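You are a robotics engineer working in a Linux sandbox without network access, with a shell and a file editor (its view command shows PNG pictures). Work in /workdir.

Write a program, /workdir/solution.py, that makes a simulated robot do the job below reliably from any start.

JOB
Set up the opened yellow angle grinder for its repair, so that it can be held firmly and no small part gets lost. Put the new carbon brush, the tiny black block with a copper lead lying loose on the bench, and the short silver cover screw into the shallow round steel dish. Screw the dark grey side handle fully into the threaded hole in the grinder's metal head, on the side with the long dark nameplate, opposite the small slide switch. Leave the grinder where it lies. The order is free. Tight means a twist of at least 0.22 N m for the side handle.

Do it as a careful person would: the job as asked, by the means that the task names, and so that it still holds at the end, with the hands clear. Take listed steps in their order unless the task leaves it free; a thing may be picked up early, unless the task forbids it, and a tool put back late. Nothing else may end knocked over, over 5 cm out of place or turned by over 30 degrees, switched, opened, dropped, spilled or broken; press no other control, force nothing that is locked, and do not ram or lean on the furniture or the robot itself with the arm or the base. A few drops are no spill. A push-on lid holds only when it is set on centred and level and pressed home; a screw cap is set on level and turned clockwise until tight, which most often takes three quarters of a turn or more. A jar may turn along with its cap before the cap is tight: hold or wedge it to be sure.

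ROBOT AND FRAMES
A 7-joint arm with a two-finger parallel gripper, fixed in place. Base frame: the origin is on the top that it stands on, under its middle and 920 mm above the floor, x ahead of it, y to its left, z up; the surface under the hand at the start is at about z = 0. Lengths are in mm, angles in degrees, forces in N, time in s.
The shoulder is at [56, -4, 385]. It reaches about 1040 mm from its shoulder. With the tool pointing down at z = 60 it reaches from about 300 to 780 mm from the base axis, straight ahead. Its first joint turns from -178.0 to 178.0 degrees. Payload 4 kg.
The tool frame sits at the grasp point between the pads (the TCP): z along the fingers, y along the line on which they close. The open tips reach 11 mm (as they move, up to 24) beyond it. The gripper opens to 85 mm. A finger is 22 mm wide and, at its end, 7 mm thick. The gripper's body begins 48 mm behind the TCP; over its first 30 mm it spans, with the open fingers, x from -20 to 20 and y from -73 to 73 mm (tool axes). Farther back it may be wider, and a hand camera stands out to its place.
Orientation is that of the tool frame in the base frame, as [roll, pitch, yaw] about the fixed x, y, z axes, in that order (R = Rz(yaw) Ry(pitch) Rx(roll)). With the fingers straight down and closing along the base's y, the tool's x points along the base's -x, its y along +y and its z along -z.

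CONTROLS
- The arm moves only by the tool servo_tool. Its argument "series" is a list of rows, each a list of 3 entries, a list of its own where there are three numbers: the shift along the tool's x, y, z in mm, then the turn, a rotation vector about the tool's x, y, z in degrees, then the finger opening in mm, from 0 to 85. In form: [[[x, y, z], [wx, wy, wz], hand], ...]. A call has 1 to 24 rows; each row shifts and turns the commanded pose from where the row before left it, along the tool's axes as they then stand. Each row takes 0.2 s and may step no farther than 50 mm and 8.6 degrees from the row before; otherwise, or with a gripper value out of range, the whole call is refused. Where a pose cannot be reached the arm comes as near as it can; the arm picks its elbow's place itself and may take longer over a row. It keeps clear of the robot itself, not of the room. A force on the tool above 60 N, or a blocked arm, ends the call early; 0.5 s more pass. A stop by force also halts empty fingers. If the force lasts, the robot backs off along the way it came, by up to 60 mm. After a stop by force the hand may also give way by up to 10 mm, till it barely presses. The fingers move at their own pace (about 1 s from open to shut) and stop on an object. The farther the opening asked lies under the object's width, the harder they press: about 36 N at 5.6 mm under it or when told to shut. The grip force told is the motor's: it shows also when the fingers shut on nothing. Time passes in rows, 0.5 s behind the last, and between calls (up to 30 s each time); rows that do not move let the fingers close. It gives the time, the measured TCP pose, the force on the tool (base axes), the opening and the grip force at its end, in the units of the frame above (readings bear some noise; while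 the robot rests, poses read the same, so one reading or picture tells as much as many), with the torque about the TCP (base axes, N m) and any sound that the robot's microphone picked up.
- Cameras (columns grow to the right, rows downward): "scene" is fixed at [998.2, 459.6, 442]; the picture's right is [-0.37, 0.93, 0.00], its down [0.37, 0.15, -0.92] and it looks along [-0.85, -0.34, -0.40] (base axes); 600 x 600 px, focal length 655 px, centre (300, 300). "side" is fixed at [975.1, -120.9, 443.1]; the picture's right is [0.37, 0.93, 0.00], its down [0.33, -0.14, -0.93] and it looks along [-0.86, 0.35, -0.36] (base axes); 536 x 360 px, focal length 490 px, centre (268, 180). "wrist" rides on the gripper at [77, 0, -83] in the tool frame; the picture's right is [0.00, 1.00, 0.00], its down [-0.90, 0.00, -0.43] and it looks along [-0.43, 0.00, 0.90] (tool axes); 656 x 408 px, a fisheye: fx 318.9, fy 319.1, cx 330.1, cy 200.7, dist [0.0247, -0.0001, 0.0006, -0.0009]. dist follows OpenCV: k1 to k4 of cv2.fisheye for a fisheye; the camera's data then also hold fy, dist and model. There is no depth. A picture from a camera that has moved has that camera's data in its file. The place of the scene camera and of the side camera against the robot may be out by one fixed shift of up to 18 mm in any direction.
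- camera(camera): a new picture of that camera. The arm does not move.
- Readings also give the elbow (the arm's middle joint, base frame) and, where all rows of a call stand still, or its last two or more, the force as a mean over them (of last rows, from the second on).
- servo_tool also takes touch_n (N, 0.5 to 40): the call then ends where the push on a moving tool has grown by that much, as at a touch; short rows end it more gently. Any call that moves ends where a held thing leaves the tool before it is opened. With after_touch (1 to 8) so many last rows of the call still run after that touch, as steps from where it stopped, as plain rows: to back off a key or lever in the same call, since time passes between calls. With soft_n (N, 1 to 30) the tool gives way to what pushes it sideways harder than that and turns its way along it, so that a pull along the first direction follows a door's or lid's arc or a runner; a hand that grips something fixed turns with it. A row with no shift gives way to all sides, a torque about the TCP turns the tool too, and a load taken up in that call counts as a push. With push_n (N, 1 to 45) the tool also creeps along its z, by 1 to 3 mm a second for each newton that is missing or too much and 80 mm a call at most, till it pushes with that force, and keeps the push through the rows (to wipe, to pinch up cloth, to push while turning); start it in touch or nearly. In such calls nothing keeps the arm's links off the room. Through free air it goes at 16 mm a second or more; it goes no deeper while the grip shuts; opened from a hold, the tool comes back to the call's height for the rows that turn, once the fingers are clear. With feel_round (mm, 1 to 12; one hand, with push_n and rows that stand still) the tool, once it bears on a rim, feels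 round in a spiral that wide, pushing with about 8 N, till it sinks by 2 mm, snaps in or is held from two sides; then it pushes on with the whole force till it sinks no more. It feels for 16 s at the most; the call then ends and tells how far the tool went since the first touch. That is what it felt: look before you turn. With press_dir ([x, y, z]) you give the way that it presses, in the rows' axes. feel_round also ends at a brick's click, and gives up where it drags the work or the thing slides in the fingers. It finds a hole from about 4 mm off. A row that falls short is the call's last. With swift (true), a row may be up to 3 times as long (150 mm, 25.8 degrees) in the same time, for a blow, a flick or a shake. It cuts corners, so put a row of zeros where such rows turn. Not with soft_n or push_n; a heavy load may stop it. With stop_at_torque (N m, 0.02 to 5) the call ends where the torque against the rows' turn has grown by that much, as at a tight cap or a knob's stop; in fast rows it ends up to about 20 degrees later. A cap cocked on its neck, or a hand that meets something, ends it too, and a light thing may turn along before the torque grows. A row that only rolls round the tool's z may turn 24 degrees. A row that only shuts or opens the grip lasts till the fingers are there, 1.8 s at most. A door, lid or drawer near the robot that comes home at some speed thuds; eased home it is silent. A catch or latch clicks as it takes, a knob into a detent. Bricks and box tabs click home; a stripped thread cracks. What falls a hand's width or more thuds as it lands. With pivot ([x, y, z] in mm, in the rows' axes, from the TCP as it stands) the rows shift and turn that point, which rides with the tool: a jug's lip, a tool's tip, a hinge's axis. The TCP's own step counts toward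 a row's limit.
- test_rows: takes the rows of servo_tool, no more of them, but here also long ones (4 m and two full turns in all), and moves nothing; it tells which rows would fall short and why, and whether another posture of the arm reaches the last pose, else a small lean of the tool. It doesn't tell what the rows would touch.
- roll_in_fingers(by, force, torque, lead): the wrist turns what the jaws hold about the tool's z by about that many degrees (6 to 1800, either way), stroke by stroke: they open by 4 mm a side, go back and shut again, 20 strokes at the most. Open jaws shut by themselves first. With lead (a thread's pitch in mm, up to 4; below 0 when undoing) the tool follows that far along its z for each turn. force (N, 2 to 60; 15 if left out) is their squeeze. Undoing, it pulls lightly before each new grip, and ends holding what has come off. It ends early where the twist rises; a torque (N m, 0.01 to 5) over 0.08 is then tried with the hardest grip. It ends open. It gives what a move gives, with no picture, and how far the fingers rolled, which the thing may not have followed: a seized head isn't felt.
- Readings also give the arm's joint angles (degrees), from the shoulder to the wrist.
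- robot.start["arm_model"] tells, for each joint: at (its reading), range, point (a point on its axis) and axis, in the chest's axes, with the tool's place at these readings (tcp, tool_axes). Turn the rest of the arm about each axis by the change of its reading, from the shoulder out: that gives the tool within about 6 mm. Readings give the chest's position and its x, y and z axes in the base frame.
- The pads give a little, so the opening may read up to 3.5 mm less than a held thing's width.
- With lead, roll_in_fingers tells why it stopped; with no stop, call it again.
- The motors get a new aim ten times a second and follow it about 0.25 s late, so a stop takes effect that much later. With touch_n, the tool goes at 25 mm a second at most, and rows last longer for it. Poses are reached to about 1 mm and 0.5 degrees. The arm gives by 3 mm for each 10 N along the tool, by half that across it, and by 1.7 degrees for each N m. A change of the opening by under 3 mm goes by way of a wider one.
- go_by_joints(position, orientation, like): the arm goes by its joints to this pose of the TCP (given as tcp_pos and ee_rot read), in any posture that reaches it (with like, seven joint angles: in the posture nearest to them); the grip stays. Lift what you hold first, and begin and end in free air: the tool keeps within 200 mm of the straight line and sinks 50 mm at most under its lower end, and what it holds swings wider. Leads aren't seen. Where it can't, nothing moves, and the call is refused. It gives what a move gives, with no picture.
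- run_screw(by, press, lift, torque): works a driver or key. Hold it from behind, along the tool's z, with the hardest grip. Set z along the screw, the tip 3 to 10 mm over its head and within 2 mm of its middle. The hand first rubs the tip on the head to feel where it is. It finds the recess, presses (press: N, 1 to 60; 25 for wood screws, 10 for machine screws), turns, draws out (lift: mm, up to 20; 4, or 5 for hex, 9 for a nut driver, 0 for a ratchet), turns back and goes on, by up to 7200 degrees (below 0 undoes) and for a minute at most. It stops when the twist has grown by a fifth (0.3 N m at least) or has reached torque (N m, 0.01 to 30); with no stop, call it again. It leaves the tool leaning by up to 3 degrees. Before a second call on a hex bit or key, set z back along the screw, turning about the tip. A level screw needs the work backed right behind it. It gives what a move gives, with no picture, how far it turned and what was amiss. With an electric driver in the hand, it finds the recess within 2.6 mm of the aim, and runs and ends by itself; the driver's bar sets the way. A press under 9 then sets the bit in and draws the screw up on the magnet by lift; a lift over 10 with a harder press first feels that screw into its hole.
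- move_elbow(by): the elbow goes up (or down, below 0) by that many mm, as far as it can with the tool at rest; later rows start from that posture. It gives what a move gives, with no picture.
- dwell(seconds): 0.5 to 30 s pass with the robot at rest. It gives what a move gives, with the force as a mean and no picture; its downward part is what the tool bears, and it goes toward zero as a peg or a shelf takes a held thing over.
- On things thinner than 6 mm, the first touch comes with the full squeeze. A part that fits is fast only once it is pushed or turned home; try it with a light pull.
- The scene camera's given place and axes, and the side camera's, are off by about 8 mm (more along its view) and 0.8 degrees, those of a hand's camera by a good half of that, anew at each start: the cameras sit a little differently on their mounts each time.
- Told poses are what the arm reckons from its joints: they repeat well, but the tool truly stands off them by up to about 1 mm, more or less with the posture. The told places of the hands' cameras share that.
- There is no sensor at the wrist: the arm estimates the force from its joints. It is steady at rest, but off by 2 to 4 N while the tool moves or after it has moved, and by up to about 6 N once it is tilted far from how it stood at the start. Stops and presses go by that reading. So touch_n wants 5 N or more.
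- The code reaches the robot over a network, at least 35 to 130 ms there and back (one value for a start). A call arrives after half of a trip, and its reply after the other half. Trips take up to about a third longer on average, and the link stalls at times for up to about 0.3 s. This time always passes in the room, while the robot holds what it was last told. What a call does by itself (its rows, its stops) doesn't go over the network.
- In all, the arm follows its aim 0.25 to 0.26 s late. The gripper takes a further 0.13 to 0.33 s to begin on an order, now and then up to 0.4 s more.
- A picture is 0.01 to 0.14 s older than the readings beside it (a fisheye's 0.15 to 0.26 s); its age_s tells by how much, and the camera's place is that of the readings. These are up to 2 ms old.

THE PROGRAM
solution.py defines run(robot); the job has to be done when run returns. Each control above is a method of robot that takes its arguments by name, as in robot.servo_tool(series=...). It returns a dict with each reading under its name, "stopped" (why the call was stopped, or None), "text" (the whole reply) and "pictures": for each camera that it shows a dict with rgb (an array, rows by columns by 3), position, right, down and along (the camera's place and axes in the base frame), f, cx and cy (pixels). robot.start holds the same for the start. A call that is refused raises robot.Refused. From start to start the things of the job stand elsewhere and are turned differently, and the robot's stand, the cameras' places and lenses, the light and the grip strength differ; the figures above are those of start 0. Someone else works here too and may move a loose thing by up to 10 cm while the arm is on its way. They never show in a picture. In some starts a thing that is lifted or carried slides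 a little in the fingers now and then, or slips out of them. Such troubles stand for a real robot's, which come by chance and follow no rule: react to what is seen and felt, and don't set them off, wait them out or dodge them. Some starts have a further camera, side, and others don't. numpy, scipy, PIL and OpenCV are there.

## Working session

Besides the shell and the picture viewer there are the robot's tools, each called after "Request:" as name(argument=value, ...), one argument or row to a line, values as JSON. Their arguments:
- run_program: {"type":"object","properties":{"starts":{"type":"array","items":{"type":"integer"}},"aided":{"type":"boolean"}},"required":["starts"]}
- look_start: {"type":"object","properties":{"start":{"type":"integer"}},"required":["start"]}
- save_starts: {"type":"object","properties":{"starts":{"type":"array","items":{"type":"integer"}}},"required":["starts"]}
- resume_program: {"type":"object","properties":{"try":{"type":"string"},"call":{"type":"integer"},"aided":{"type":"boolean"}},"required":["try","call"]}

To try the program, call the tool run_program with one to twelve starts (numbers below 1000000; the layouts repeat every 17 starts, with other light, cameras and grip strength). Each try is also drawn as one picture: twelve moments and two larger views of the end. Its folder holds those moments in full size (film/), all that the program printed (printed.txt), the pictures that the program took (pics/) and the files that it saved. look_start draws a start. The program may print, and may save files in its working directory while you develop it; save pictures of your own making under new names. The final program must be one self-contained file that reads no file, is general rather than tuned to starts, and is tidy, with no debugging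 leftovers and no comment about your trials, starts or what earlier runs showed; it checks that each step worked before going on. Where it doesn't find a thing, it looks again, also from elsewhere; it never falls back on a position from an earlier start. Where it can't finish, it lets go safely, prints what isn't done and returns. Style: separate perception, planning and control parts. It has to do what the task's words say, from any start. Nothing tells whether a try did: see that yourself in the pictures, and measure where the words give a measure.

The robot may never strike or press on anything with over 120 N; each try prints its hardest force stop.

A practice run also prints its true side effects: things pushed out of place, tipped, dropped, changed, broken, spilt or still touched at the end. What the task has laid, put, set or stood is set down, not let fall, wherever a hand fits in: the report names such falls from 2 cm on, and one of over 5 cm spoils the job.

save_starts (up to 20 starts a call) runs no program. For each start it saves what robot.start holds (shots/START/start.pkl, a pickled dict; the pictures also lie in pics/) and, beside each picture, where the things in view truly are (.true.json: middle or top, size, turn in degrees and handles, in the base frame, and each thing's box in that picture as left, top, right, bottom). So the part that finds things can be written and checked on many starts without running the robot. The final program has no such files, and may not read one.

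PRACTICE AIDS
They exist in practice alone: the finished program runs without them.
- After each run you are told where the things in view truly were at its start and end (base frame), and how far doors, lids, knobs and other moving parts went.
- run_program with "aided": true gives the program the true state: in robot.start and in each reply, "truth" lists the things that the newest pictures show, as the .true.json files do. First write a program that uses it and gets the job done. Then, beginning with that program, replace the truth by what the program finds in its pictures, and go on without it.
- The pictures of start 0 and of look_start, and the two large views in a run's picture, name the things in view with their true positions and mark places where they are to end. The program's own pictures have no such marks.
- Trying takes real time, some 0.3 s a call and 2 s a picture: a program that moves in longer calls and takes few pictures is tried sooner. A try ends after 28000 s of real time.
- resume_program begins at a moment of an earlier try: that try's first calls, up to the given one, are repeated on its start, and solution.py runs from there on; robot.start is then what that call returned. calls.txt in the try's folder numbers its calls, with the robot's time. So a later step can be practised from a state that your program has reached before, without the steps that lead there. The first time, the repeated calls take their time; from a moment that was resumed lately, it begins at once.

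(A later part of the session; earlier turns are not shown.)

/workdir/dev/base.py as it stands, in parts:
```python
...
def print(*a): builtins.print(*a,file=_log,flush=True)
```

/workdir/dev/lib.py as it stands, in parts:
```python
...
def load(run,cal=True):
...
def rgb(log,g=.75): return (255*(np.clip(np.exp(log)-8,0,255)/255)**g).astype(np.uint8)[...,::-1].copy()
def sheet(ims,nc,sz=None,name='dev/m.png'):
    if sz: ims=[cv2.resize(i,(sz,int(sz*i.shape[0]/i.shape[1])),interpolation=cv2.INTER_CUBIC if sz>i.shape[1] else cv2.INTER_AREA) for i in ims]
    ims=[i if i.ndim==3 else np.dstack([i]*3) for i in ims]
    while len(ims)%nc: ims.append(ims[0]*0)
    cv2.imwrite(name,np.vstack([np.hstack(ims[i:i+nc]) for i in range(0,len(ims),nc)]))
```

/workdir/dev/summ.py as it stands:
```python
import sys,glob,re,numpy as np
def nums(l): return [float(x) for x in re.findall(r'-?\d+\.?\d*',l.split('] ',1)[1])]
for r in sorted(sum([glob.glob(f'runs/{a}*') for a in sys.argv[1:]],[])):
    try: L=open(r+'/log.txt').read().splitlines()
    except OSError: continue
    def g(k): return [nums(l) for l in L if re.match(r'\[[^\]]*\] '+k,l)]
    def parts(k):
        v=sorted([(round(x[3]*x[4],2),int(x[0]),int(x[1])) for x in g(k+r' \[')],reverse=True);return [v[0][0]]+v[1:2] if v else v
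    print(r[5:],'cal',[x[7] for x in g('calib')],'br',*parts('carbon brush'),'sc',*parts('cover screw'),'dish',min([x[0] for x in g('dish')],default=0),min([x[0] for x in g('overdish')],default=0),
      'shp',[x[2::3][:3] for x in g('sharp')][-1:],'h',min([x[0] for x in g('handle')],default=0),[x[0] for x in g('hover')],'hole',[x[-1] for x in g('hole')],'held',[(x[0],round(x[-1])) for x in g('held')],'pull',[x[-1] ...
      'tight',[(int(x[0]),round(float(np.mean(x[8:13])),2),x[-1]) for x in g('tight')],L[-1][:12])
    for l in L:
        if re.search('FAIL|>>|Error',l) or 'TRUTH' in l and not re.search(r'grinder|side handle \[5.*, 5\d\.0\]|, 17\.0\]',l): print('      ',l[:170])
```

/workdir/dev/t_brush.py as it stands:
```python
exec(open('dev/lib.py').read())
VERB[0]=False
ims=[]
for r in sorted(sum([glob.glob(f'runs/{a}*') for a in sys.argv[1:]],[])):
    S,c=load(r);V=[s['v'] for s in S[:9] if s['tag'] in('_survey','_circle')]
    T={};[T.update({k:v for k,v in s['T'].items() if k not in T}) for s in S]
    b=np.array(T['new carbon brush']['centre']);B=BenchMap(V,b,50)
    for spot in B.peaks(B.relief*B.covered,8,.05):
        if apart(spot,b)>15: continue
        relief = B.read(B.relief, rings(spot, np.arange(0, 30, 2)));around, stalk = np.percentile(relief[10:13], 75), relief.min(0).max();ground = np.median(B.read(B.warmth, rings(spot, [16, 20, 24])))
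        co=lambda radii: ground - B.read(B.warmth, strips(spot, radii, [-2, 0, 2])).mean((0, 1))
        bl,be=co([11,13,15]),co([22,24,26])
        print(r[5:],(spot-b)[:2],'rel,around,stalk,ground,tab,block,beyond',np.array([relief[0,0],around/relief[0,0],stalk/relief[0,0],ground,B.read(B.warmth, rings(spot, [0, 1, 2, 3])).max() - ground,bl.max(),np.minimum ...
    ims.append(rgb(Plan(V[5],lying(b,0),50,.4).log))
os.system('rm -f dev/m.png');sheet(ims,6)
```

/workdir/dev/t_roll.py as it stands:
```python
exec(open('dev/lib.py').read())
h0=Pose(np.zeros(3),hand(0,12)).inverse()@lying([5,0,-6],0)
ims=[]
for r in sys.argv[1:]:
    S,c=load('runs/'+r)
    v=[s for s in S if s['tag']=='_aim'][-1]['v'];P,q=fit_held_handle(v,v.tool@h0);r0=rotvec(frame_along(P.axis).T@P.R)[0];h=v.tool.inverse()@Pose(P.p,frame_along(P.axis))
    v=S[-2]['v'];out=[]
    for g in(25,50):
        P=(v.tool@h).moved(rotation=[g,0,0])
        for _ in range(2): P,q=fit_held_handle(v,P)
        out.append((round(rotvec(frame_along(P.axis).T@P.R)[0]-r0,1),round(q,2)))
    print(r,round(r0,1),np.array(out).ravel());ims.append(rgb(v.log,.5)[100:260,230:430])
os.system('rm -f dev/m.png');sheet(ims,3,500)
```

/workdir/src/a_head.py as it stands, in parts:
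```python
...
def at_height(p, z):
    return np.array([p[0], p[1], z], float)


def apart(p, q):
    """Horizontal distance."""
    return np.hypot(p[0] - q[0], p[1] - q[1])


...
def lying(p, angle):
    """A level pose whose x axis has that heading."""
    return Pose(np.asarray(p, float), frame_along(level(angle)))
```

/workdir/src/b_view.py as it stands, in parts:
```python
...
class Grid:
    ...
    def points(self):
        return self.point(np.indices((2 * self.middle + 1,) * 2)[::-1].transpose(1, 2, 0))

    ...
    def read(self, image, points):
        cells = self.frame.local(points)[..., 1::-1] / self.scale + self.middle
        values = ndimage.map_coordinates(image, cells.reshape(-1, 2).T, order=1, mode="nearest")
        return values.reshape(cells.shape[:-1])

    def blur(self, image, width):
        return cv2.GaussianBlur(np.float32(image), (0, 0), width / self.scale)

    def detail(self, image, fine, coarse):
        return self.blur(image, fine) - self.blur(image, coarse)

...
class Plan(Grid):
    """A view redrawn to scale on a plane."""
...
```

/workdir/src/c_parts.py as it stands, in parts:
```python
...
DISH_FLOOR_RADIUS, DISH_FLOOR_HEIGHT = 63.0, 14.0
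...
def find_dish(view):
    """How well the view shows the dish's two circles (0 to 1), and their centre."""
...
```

Request:
run_program(
  starts=[5,11,13,15,16],
  aided=true,
)

```text
start 5: the program ran to its end; ended at 465 s after 290 calls; force stops 0; side effects: none; picture: runs/015_start5/film.png
truly, at the start (base frame, mm): new carbon brush middle [544.0, 309.0, 3.0], turned 45.0 degrees; steel parts dish middle [170.0, 327.0, 21.0], turned 164.0 degrees; cover screw middle [513.0, 237.0, 3.0], turned 45.0 degrees; side handle thread middle [475.0, -21.0, 58.0], turned 45.0 degrees; spindle lock button middle [476.0, 9.0, 82.0], slid to -0.0 (shut 0.0, open 4.0); guard clamp lever middle [439.0, -44.0, 35.0], turned to -0.0 degrees (shut 0.0, open 70.0); solder spool middle [353.0, -129.0, 18.0], turned 45.0 degrees; worn grinding disc middle [440.0, -13.0, 18.0], turned 45.0 degrees; angle grinder middle [521.0, 70.0, 39.0], turned 135.0 degrees; disc guard middle [454.0, 15.0, 20.0], turned to -0.0 degrees (shut -40.0, open 40.0); tape lock slider middle [294.0, -60.0, 18.0], slid to 0.0 (shut 0.0, open 6.0); tape hook middle [282.0, -67.0, 17.0], slid to -0.0 (shut 0.0, open 48.0); soldering gun middle [146.0, -226.0, 16.0], turned 32.0 degrees
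truly, at the end (base frame, mm): new carbon brush middle [154.0, 347.0, 17.0], turned 155.0 degrees; steel parts dish middle [170.0, 327.0, 21.0], turned 164.0 degrees; side handle thread middle [477.0, -23.0, 58.0], turned 46.0 degrees; side handle middle [513.0, -57.0, 57.0], turned -133.0 degrees; spindle lock button middle [478.0, 8.0, 82.0], slid to -0.0 (shut 0.0, open 4.0); guard clamp lever middle [440.0, -45.0, 34.0], turned to -0.0 degrees (shut 0.0, open 70.0); angle grinder middle [521.0, 69.0, 39.0], turned 136.0 degrees; worn grinding disc middle [441.0, -14.0, 18.0], turned 46.0 degrees; disc guard middle [454.0, 14.0, 20.0], turned to 0.0 degrees (shut -40.0, open 40.0); grinder switch middle [505.0, 102.0, 44.0], slid to -0.0 (shut 0.0, open 12.0); upper brush spring middle [571.0, 123.0, 53.0], turned to 0.0 degrees (shut 0.0, open 80.0); solder spool middle [353.0, -129.0, 18.0], turned 45.0 degrees; worn carbon brush middle [576.0, 127.0, 45.0], turned 46.0 degrees; tape lock slider middle [294.0, -60.0, 18.0], slid to 0.0 (shut 0.0, open 6.0); tape hook middle [282.0, -67.0, 17.0], slid to -0.0 (shut 0.0, open 48.0); solder offcut middle [279.0, -117.0, 1.0], turned 45.0 degrees
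truly, parts that move: spindle lock button slides from 0 (shut) to 4 (open) mm: -0 at the start, -0 to -0 on the way, -0 at the end; guard clamp lever turns from 0 (shut) to 70 (open) degrees: -0 at the start, -0 to -0 on the way, -0 at the end; disc guard turns from -40 (shut) to 40 (open) degrees: -0 at the start, -0 to -0 on the way, 0 at the end; tape lock slider slides from 0 (shut) to 6 (open) mm: 0 at the start, 0 to 0 on the way, 0 at the end; tape hook slides from 0 (shut) to 48 (open) mm: -0 at the start, -0 to -0 on the way, -0 at the end; soldering gun trigger slides from 0 (shut) to 6 (open) mm: -0 at the start, -0 to -0 on the way, -0 at the end; vice jaw slides from 0 (shut) to 80 (open) mm: 0 at the start, 0 to 0 on the way, 0 at the end; vice screw bar turns from 0 (shut) to 200 (open) degrees: 0 at the start, 0 to 0 on the way, 0 at the end
Done: putting the carbon brush into the dish.
Done: putting the cover screw into the dish.
Done: screwing in the side handle.

start 11: the program ran to its end; ended at 466 s after 289 calls; force stops 0; side effects: none; picture: runs/015_start11/film.png
truly, at the start (base frame, mm): new carbon brush middle [544.0, 309.0, 3.0], turned 45.0 degrees; steel parts dish middle [155.0, 300.0, 21.0], turned -24.0 degrees; cover screw middle [513.0, 237.0, 3.0], turned 45.0 degrees; side handle thread middle [475.0, -21.0, 58.0], turned 45.0 degrees; pin spanner middle [406.0, 361.0, 5.0], turned 51.0 degrees; brush box flap middle [336.0, 194.0, 16.0], turned to -0.0 degrees (shut 0.0, open 130.0); carbon brush box middle [336.0, 194.0, 8.0], turned 59.0 degrees; grinder switch middle [505.0, 102.0, 43.0], slid to -0.0 (shut 0.0, open 12.0); upper brush spring middle [571.0, 123.0, 53.0], turned to 0.0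 degrees (shut 0.0, open 80.0); grinder plug middle [579.0, 423.0, 14.0], turned 65.0 degrees; worn carbon brush middle [577.0, 126.0, 45.0], turned 45.0 degrees; side handle middle [340.0, 98.0, 21.0], turned 45.0 degrees; spindle lock button middle [476.0, 9.0, 82.0], slid to -0.0 (shut 0.0, open 4.0); angle grinder middle [521.0, 70.0, 39.0], turned 135.0 degrees; diagonal pliers middle [658.0, 338.0, 9.0], turned 35.0 degrees; diagonal pliers handle middle [685.0, 323.0, 9.0], turned to 0.0 degrees (shut 0.0, open 32.0)
truly, at the end (base frame, mm): new carbon brush middle [139.0, 319.0, 17.0], turned 159.0 degrees; steel parts dish middle [155.0, 300.0, 21.0], turned -24.0 degrees; side handle thread middle [476.0, -22.0, 58.0], turned 46.0 degrees; side handle middle [512.0, -57.0, 57.0], turned -134.0 degrees; spindle lock button middle [478.0, 8.0, 82.0], slid to -0.0 (shut 0.0, open 4.0); guard clamp lever middle [439.0, -44.0, 34.0], turned to -0.0 degrees (shut 0.0, open 70.0); angle grinder middle [521.0, 70.0, 39.0], turned 136.0 degrees; worn grinding disc middle [441.0, -13.0, 18.0], turned 46.0 degrees; disc guard middle [454.0, 15.0, 20.0], turned to -0.0 degrees (shut -40.0, open 40.0); grinder switch middle [505.0, 102.0, 44.0], slid to -0.0 (shut 0.0, open 12.0); upper brush spring middle [571.0, 123.0, 53.0], turned to 0.0 degrees (shut 0.0, open 80.0); solder spool middle [353.0, -129.0, 18.0], turned 45.0 degrees; worn carbon brush middle [577.0, 126.0, 45.0], turned 46.0 degrees; tape lock slider middle [294.0, -60.0, 18.0], slid to 0.0 (shut 0.0, open 6.0); tape hook middle [282.0, -67.0, 17.0], slid to -0.0 (shut 0.0, open 48.0); solder offcut middle [279.0, -117.0, 1.0], turned 45.0 degrees
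truly, parts that move: brush box flap turns from 0 (shut) to 130 (open) degrees: -0 at the start, -0 to -0 on the way, -0 at the end; grinder switch slides from 0 (shut) to 12 (open) mm: -0 at the start, -0 to -0 on the way, -0 at the end; upper brush spring turns from 0 (shut) to 80 (open) degrees: 0 at the start, 0 to 0 on the way, 0 at the end; spindle lock button slides from 0 (shut) to 4 (open) mm: -0 at the start, -0 to -0 on the way, -0 at the end; diagonal pliers handle turns from 0 (shut) to 32 (open) degrees: 0 at the start, 0 to 0 on the way, 0 at the end; disc guard turns from -40 (shut) to 40 (open) degrees: -0 at the start, -0 to -0 on the way, -0 at the end; guard clamp lever turns from 0 (shut) to 70 (open) degrees: -0 at the start, -0 to -0 on the way, -0 at the end; spare switch rocker turns from -10 (shut) to 10 (open) degrees: -10 at the start, -10 to -10 on the way, -10 at the end
Done: putting the carbon brush into the dish.
Done: putting the cover screw into the dish.
Done: screwing in the side handle.

start 13: the program ran to its end; ended at 463 s after 300 calls; force stops 0; side effects: none; picture: runs/015_start13/film.png
truly, at the start (base frame, mm): new carbon brush middle [544.0, 309.0, 3.0], turned 45.0 degrees; steel parts dish middle [201.0, 376.0, 21.0], turned 172.0 degrees; cover screw middle [513.0, 237.0, 3.0], turned 45.0 degrees; side handle thread middle [475.0, -21.0, 58.0], turned 45.0 degrees; pin spanner middle [406.0, 361.0, 5.0], turned 51.0 degrees; brush box flap middle [336.0, 194.0, 16.0], turned to -0.0 degrees (shut 0.0, open 130.0); carbon brush box middle [336.0, 194.0, 8.0], turned 59.0 degrees; flat screwdriver middle [230.0, 147.0, 10.0], turned -115.0 degrees
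truly, at the end (base frame, mm): new carbon brush middle [186.0, 394.0, 17.0], turned 157.0 degrees; steel parts dish middle [201.0, 376.0, 21.0], turned 172.0 degrees; cover screw middle [223.0, 377.0, 17.0], turned 156.0 degrees; side handle thread middle [477.0, -22.0, 58.0], turned 46.0 degrees; side handle middle [513.0, -57.0, 57.0], turned -133.0 degrees; spindle lock button middle [478.0, 8.0, 82.0], slid to -0.0 (shut 0.0, open 4.0); guard clamp lever middle [440.0, -45.0, 34.0], turned to -0.0 degrees (shut 0.0, open 70.0); angle grinder middle [521.0, 70.0, 39.0], turned 136.0 degrees; worn grinding disc middle [441.0, -13.0, 18.0], turned 46.0 degrees; disc guard middle [454.0, 15.0, 20.0], turned to -0.0 degrees (shut -40.0, open 40.0); grinder switch middle [504.0, 102.0, 44.0], slid to -0.0 (shut 0.0, open 12.0); upper brush spring middle [570.0, 124.0, 53.0], turned to 0.0 degrees (shut 0.0, open 80.0); solder spool middle [353.0, -129.0, 18.0], turned 45.0 degrees; worn carbon brush middle [576.0, 127.0, 45.0], turned 46.0 degrees; tape lock slider middle [294.0, -60.0, 18.0], slid to 0.0 (shut 0.0, open 6.0); tape hook middle [282.0, -67.0, 17.0], slid to -0.0 (shut 0.0, open 48.0)
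truly, parts that move: brush box flap turns from 0 (shut) to 130 (open) degrees: -0 at the start, -0 to -0 on the way, -0 at the end; grinder switch slides from 0 (shut) to 12 (open) mm: -0 at the start, -0 to -0 on the way, -0 at the end; spindle lock button slides from 0 (shut) to 4 (open) mm: -0 at the start, -0 to -0 on the way, -0 at the end; upper brush spring turns from 0 (shut) to 80 (open) degrees: 0 at the start, 0 to 0 on the way, 0 at the end; disc guard turns from -40 (shut) to 40 (open) degrees: -0 at the start, -0 to -0 on the way, -0 at the end; guard clamp lever turns from 0 (shut) to 70 (open) degrees: -0 at the start, -0 to -0 on the way, -0 at the end; spare switch rocker turns from -10 (shut) to 10 (open) degrees: -10 at the start, -10 to -10 on the way, -10 at the end; tape lock slider slides from 0 (shut) to 6 (open) mm: 0 at the start, 0 to 0 on the way, 0 at the end
Done: putting the carbon brush into the dish.
Done: putting the cover screw into the dish.
Done: screwing in the side handle.

start 15: the program ran to its end; ended at 458 s after 290 calls; force stops 0; side effects: none; picture: runs/015_start15/film.png
truly, at the start (base frame, mm): new carbon brush middle [580.0, 344.0, 3.0], turned 45.0 degrees; steel parts dish middle [228.0, 409.0, 21.0], turned -82.0 degrees; cover screw middle [548.0, 272.0, 3.0], turned 45.0 degrees; side handle thread middle [511.0, 14.0, 58.0], turned 45.0 degrees; spindle lock button middle [512.0, 44.0, 82.0], slid to -0.0 (shut 0.0, open 4.0); angle grinder middle [556.0, 105.0, 39.0], turned 135.0 degrees; grinder switch middle [540.0, 138.0, 43.0], slid to -0.0 (shut 0.0, open 12.0); upper brush spring middle [606.0, 158.0, 53.0], turned to 0.0 degrees (shut 0.0, open 80.0); guard clamp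 lever middle [474.0, -8.0, 35.0], turned to -0.0 degrees (shut 0.0, open 70.0); worn carbon brush middle [612.0, 162.0, 45.0], turned 45.0 degrees; disc guard middle [489.0, 50.0, 20.0], turned to -0.0 degrees (shut -40.0, open 40.0); worn grinding disc middle [476.0, 23.0, 18.0], turned 45.0 degrees; side handle middle [376.0, 133.0, 21.0], turned 45.0 degrees; solder spool middle [389.0, -94.0, 18.0], turned 45.0 degrees; tape lock slider middle [330.0, -25.0, 18.0], slid to 0.0 (shut 0.0, open 6.0); brush box flap middle [371.0, 230.0, 16.0], turned to -0.0 degrees (shut 0.0, open 130.0)
truly, at the end (base frame, mm): new carbon brush middle [211.0, 427.0, 17.0], turned 133.0 degrees; steel parts dish middle [228.0, 409.0, 21.0], turned -82.0 degrees; side handle thread middle [511.0, 13.0, 58.0], turned 45.0 degrees; side handle middle [546.0, -22.0, 57.0], turned -134.0 degrees; spindle lock button middle [512.0, 43.0, 82.0], slid to -0.0 (shut 0.0, open 4.0); guard clamp lever middle [474.0, -8.0, 34.0], turned to -0.0 degrees (shut 0.0, open 70.0); angle grinder middle [557.0, 104.0, 39.0], turned 135.0 degrees; worn grinding disc middle [475.0, 23.0, 18.0], turned 45.0 degrees; disc guard middle [489.0, 50.0, 20.0], turned to 0.0 degrees (shut -40.0, open 40.0); grinder switch middle [541.0, 137.0, 44.0], slid to -0.0 (shut 0.0, open 12.0); upper brush spring middle [607.0, 157.0, 53.0], turned to 0.0 degrees (shut 0.0, open 80.0); solder spool middle [389.0, -94.0, 18.0], turned 45.0 degrees; worn carbon brush middle [613.0, 161.0, 45.0], turned 45.0 degrees; tape lock slider middle [330.0, -25.0, 18.0], slid to 0.0 (shut 0.0, open 6.0); tape hook middle [317.0, -32.0, 17.0], slid to -0.0 (shut 0.0, open 48.0); solder offcut middle [315.0, -82.0, 1.0], turned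 45.0 degrees
truly, parts that move: spindle lock button slides from 0 (shut) to 4 (open) mm: -0 at the start, -0 to -0 on the way, -0 at the end; grinder switch slides from 0 (shut) to 12 (open) mm: -0 at the start, -0 to -0 on the way, -0 at the end; upper brush spring turns from 0 (shut) to 80 (open) degrees: 0 at the start, 0 to 0 on the way, 0 at the end; guard clamp lever turns from 0 (shut) to 70 (open) degrees: -0 at the start, -0 to -0 on the way, -0 at the end; disc guard turns from -40 (shut) to 40 (open) degrees: -0 at the start, -0 to -0 on the way, 0 at the end; tape lock slider slides from 0 (shut) to 6 (open) mm: 0 at the start, 0 to 0 on the way, 0 at the end; brush box flap turns from 0 (shut) to 130 (open) degrees: -0 at the start, -0 to -0 on the way, -0 at the end; spare switch rocker turns from -10 (shut) to 10 (open) degrees: -10 at the start, -10 to -10 on the way, -10 at the end
Done: putting the carbon brush into the dish.
Done: putting the cover screw into the dish.
Done: screwing in the side handle.

start 16: the program ran to its end; ended at 538 s after 325 calls; force stops 0; side effects: none; picture: runs/015_start16/film.png
truly, at the start (base frame, mm): new carbon brush middle [580.0, 344.0, 3.0], turned 45.0 degrees; steel parts dish middle [116.0, 294.0, 21.0], turned 31.0 degrees; cover screw middle [548.0, 272.0, 3.0], turned 45.0 degrees; side handle thread middle [511.0, 14.0, 58.0], turned 45.0 degrees; grinder switch middle [540.0, 138.0, 43.0], slid to -0.0 (shut 0.0, open 12.0); pin spanner middle [441.0, 397.0, 5.0], turned 51.0 degrees; brush box flap middle [371.0, 230.0, 16.0], turned to -0.0 degrees (shut 0.0, open 130.0); grinder plug middle [614.0, 458.0, 14.0], turned 65.0 degrees; carbon brush box middle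 [371.0, 230.0, 8.0], turned 59.0 degrees; angle grinder middle [556.0, 105.0, 39.0], turned 135.0 degrees; spindle lock button middle [512.0, 44.0, 82.0], slid to -0.0 (shut 0.0, open 4.0); diagonal pliers middle [693.0, 373.0, 9.0], turned 35.0 degrees; diagonal pliers handle middle [721.0, 359.0, 9.0], turned to 0.0 degrees (shut 0.0, open 32.0); side handle middle [376.0, 133.0, 21.0], turned 45.0 degrees; cross-head screwdriver middle [738.0, 270.0, 8.0], turned 69.0 degrees; disc guard middle [489.0, 50.0, 20.0], turned to -0.0 degrees (shut -40.0, open 40.0)
truly, at the end (base frame, mm): new carbon brush middle [98.0, 311.0, 17.0], turned -15.0 degrees; steel parts dish middle [116.0, 294.0, 21.0], turned 31.0 degrees; side handle thread middle [513.0, 13.0, 58.0], turned 47.0 degrees; side handle middle [549.0, -22.0, 57.0], turned -133.0 degrees; spindle lock button middle [514.0, 43.0, 82.0], slid to -0.0 (shut 0.0, open 4.0); guard clamp lever middle [476.0, -10.0, 34.0], turned to -0.0 degrees (shut 0.0, open 70.0); angle grinder middle [556.0, 105.0, 39.0], turned 136.0 degrees; worn grinding disc middle [477.0, 22.0, 18.0], turned 47.0 degrees; disc guard middle [490.0, 49.0, 20.0], turned to -0.0 degrees (shut -40.0, open 40.0); grinder switch middle [540.0, 137.0, 44.0], slid to -0.0 (shut 0.0, open 12.0); upper brush spring middle [606.0, 159.0, 53.0], turned to 0.0 degrees (shut 0.0, open 80.0); solder spool middle [389.0, -94.0, 18.0], turned 45.0 degrees; worn carbon brush middle [611.0, 162.0, 45.0], turned 47.0 degrees; tape lock slider middle [330.0, -25.0, 18.0], slid to 0.0 (shut 0.0, open 6.0); tape hook middle [317.0, -32.0, 17.0], slid to -0.0 (shut 0.0, open 48.0); solder offcut middle [315.0, -82.0, 1.0], turned 45.0 degrees
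truly, parts that move: grinder switch slides from 0 (shut) to 12 (open) mm: -0 at the start, -0 to -0 on the way, -0 at the end; brush box flap turns from 0 (shut) to 130 (open) degrees: -0 at the start, -0 to -0 on the way, -0 at the end; spindle lock button slides from 0 (shut) to 4 (open) mm: -0 at the start, -0 to -0 on the way, -0 at the end; diagonal pliers handle turns from 0 (shut) to 32 (open) degrees: 0 at the start, 0 to 0 on the way, 0 at the end; disc guard turns from -40 (shut) to 40 (open) degrees: -0 at the start, -0 to -0 on the way, -0 at the end; spare switch rocker turns from -10 (shut) to 10 (open) degrees: -10 at the start, -10 to -10 on the way, -10 at the end; guard clamp lever turns from 0 (shut) to 70 (open) degrees: -0 at the start, -0 to -0 on the way, -0 at the end; tape lock slider slides from 0 (shut) to 6 (open) mm: 0 at the start, 0 to 0 on the way, 0 at the end
Done: putting the carbon brush into the dish.
Done: putting the cover screw into the dish.
Done: screwing in the side handle.
```

```bash
cd /workdir; python3 dev/summ.py 015; grep -h -E "tight|follow" runs/015*/log.txt; sed -i 's/v=S\[-2\]\[.v.\];out=\[\]/v=[s for s in S if s["tag"]=="_let_go"][-1]["v"];out=[];h=knob_grip().inverse()/' dev/t_roll.py; python3 dev/t_roll.py 015_start5 015_start11 015_start13 015_start15 015_start16;  python3 dev/t_brush.py 015
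```

```text
015_start11 cal [0.12] br 1.0 sc 1.0 (0.05, 444, -65) dish 0.65 0.56 shp [[6.19, 6.18, 0.68]] h 0.77 [0.74] hole [0.65] held [(0.93, 0)] pull [-0.0] tight [(11, 0.63, 37.1)] [289 466s #4
015_start13 cal [0.1] br 1.0 (0.09, 382, 34) sc 1.0 (0.21, 384, -28) dish 0.59 0.51 shp [[3.52, 1.68, 0.68]] h 0.74 [0.72] hole [0.71] held [(0.83, 0)] pull [-0.0] tight [(11, 0.61, 39.9)] [300 463s #4
       [82 161s #28] FAILED putting the cover screw into the dish it is not seen in the dish
015_start15 cal [0.13] br 1.0 sc 1.0 (0.12, 405, 89) dish 0.64 0.52 shp [[5.91, 4.84, 0.8]] h 0.79 [0.75] hole [0.66] held [(0.9, 4)] pull [-0.0] tight [(11, 0.61, 39.6)] [290 458s #4
015_start16 cal [0.14] br 1.0 (0.73, 592, 344) sc 1.0 dish 0.68 0.55 shp [[5.06, 3.0, 0.61]] h 0.79 [0.74] hole [0.53] held [(0.87, 3)] pull [-0.0] tight [(11, 0.52, 23.8)] [325 538s #5
       [40 101s #15] TRUTH new carbon brush [343.0, 445.0, 3.0] -80.0 89
       [40 101s #15] >> servo_tool ['stopped in row 19: the held thing left the tool; the commanded pose is now the measured one'] [303.1, 399.6, 86.0] 0.0
       [40 101s #15] FAILED putting the carbon brush into the dish the arm stopped (stopped in row 19: the held thing left the tool; the commanded pose is now the measured one)
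015_start5 cal [0.15] br 1.0 sc 1.0 (0.36, 383, -27) dish 0.62 0.56 shp [[5.38, 5.29, 0.93]] h 0.78 [0.74] hole [0.71] held [(0.89, 1)] pull [-0.0] tight [(11, 0.48, 20.9)] [290 465s #4
[142 263s #39] follow [0.76 1.3  0.  ] 0.7
[284 459s #39] tight 11 [-0.2   0.03 -0.07  0.06 -0.06 -0.08  0.05  0.15  0.22  0.41  1.2   1.15] 950.0 45.0 37.1
[153 269s #43] follow [-0.02  1.75  0.  ] 0.64
[295 457s #43] tight 11 [-0.03 -0.11 -0.14 -0.06 -0.01 -0.04  0.11  0.09  0.22  0.32  1.33  1.1 ] 980.0 44.8 39.9
[143 261s #39] follow [0.62 1.5  0.  ] 0.41
[285 451s #39] tight 11 [ 0.07  0.07  0.18 -0.18  0.    0.01  0.06  0.18  0.11  0.24  1.42  1.12] 950.0 44.9 39.6
[178 339s #52] follow [0.04 1.55 0.  ] 0.74
[320 532s #52] tight 11 [ 0.01 -0.06  0.14 -0.06  0.09  0.06  0.04  0.24  0.3   0.33  1.04  0.7 ] 960.0 44.7 23.8
[142 259s #40] follow [-0.03  1.35  0.  ] 1.0
[285 459s #40] tight 11 [ 0.    0.05  0.   -0.03  0.05  0.05  0.16  0.37  0.44  0.65  0.44  0.5 ] 970.0 46.0 20.9
015_start5 -7.5 [31.7   0.37 55.2   0.38]
015_start11 -7.0 [32.8   0.41 55.5   0.4 ]
015_start13 -6.0 [33.3   0.39 55.6   0.23]
015_start15 -4.7 [15.7   0.45 61.8   0.27]
015_start16 -6.5 [17.4   0.47 71.4   0.46]
015_start11 [11.2  0.7] rel,around,stalk,ground,tab,block,beyond [0.18 0.06 0.06 0.   0.34 0.22 0.06]
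015_start13 [11.9  0. ] rel,around,stalk,ground,tab,block,beyond [ 0.19  0.06  0.06 -0.    0.4   0.2   0.06]
015_start15 [13.3 -0.7] rel,around,stalk,ground,tab,block,beyond [0.21 0.05 0.09 0.   0.25 0.15 0.05]
015_start16 [12.6  0.7] rel,around,stalk,ground,tab,block,beyond [0.17 0.07 0.09 0.01 0.18 0.14 0.05]
015_start5 [10.5  0. ] rel,around,stalk,ground,tab,block,beyond [0.21 0.06 0.07 0.   0.35 0.21 0.05]
```

```bash
cd /workdir && cat > dev/t_dish.py <<'E'
exec(open('dev/lib.py').read())
def meas(view,dish):
    frame=lying(at_height(dish, DISH_FLOOR_HEIGHT + 3), 0)
    plan = Plan(view, frame, DISH_FLOOR_RADIUS + 5, 0.4);out=[]
    lin=np.exp(plan.grey)/255
    for g in plan.grey,lin:
        out.append(np.sqrt(plan.blur(cv2.cornerMinEigenVal(plan.detail(g, 0.5, 1.1), 21).clip(0), 2)) * plan.seen)
    return plan,out
res={};ims=[]
for r in sorted(sum([glob.glob(f'runs/{a}*') for a in sys.argv[1:]],[])):
    S,c=load(r); idx=[i for i,s in enumerate(S) if s['tag']=='count_in_dish'][::2]
    for i in idx:
        d=find_dish(S[i-1]['v'])[1]
        if apart(d,find_dish(S[i+1]['v'])[1])>5: continue
        M=[meas(S[j]['v'],d) for j in (i-1,i,i+1)];plan=M[0][0]
        T={};[T.update(S[j]['T']) for j in (i-1,i,i+1)]
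        parts=[T[k]['centre'] for k in('cover screw','new carbon brush') if k in T and apart(T[k]['centre'],d)<65]
        inside = np.linalg.norm(plan.points - plan.frame.p, axis=-1) < DISH_FLOOR_RADIUS - 10
        near=[apart(plan.points.transpose(2,0,1),p)<20 for p in parts];far=inside&~np.any(near+[inside&False],0)
        for k in(0,1):
            for nm,f in(('med',np.median),('mean',np.mean),('max',np.max)):
                sh=f([m[1][k] for m in M],0)*100;R=res.setdefault((k,nm),([],[]))
                R[0].extend(sh[n&inside].max() for n in near);R[1].append(sh[far].max())
                if (k,nm)==(0,'med') and near and min(R[0][-len(near):])<1.8: ims+=[rgb(m[0].log,1) for m in M];print(r,i)
for k,(a,b) in res.items(): print(k,len(a),np.sort(a)[:5],np.sort(b)[::-1][:5])
os.system('rm -f dev/m.png');sheet(ims[:9],3)
E
python3 dev/t_dish.py 014 015
```

```text
runs/015_start13 27
runs/015_start13 30
(0, 'med') 46 [1.24 1.68 2.32 2.32 2.38] [1.13 1.09 1.06 1.04 1.02]
(0, 'mean') 46 [2.27 2.32 2.37 2.66 2.75] [1.08 1.04 1.03 1.02 1.01]
(0, 'max') 46 [3.99 4.3  4.5  4.52 4.62] [1.44 1.38 1.38 1.38 1.37]
(1, 'med') 46 [1.16 1.45 1.49 1.66 1.72] [0.63 0.63 0.61 0.58 0.58]
(1, 'mean') 46 [1.42 1.51 1.61 1.73 1.75] [0.59 0.56 0.56 0.56 0.54]
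(1, 'max') 46 [1.85 1.88 1.91 2.44 2.48] [0.9  0.85 0.82 0.8  0.78]
```

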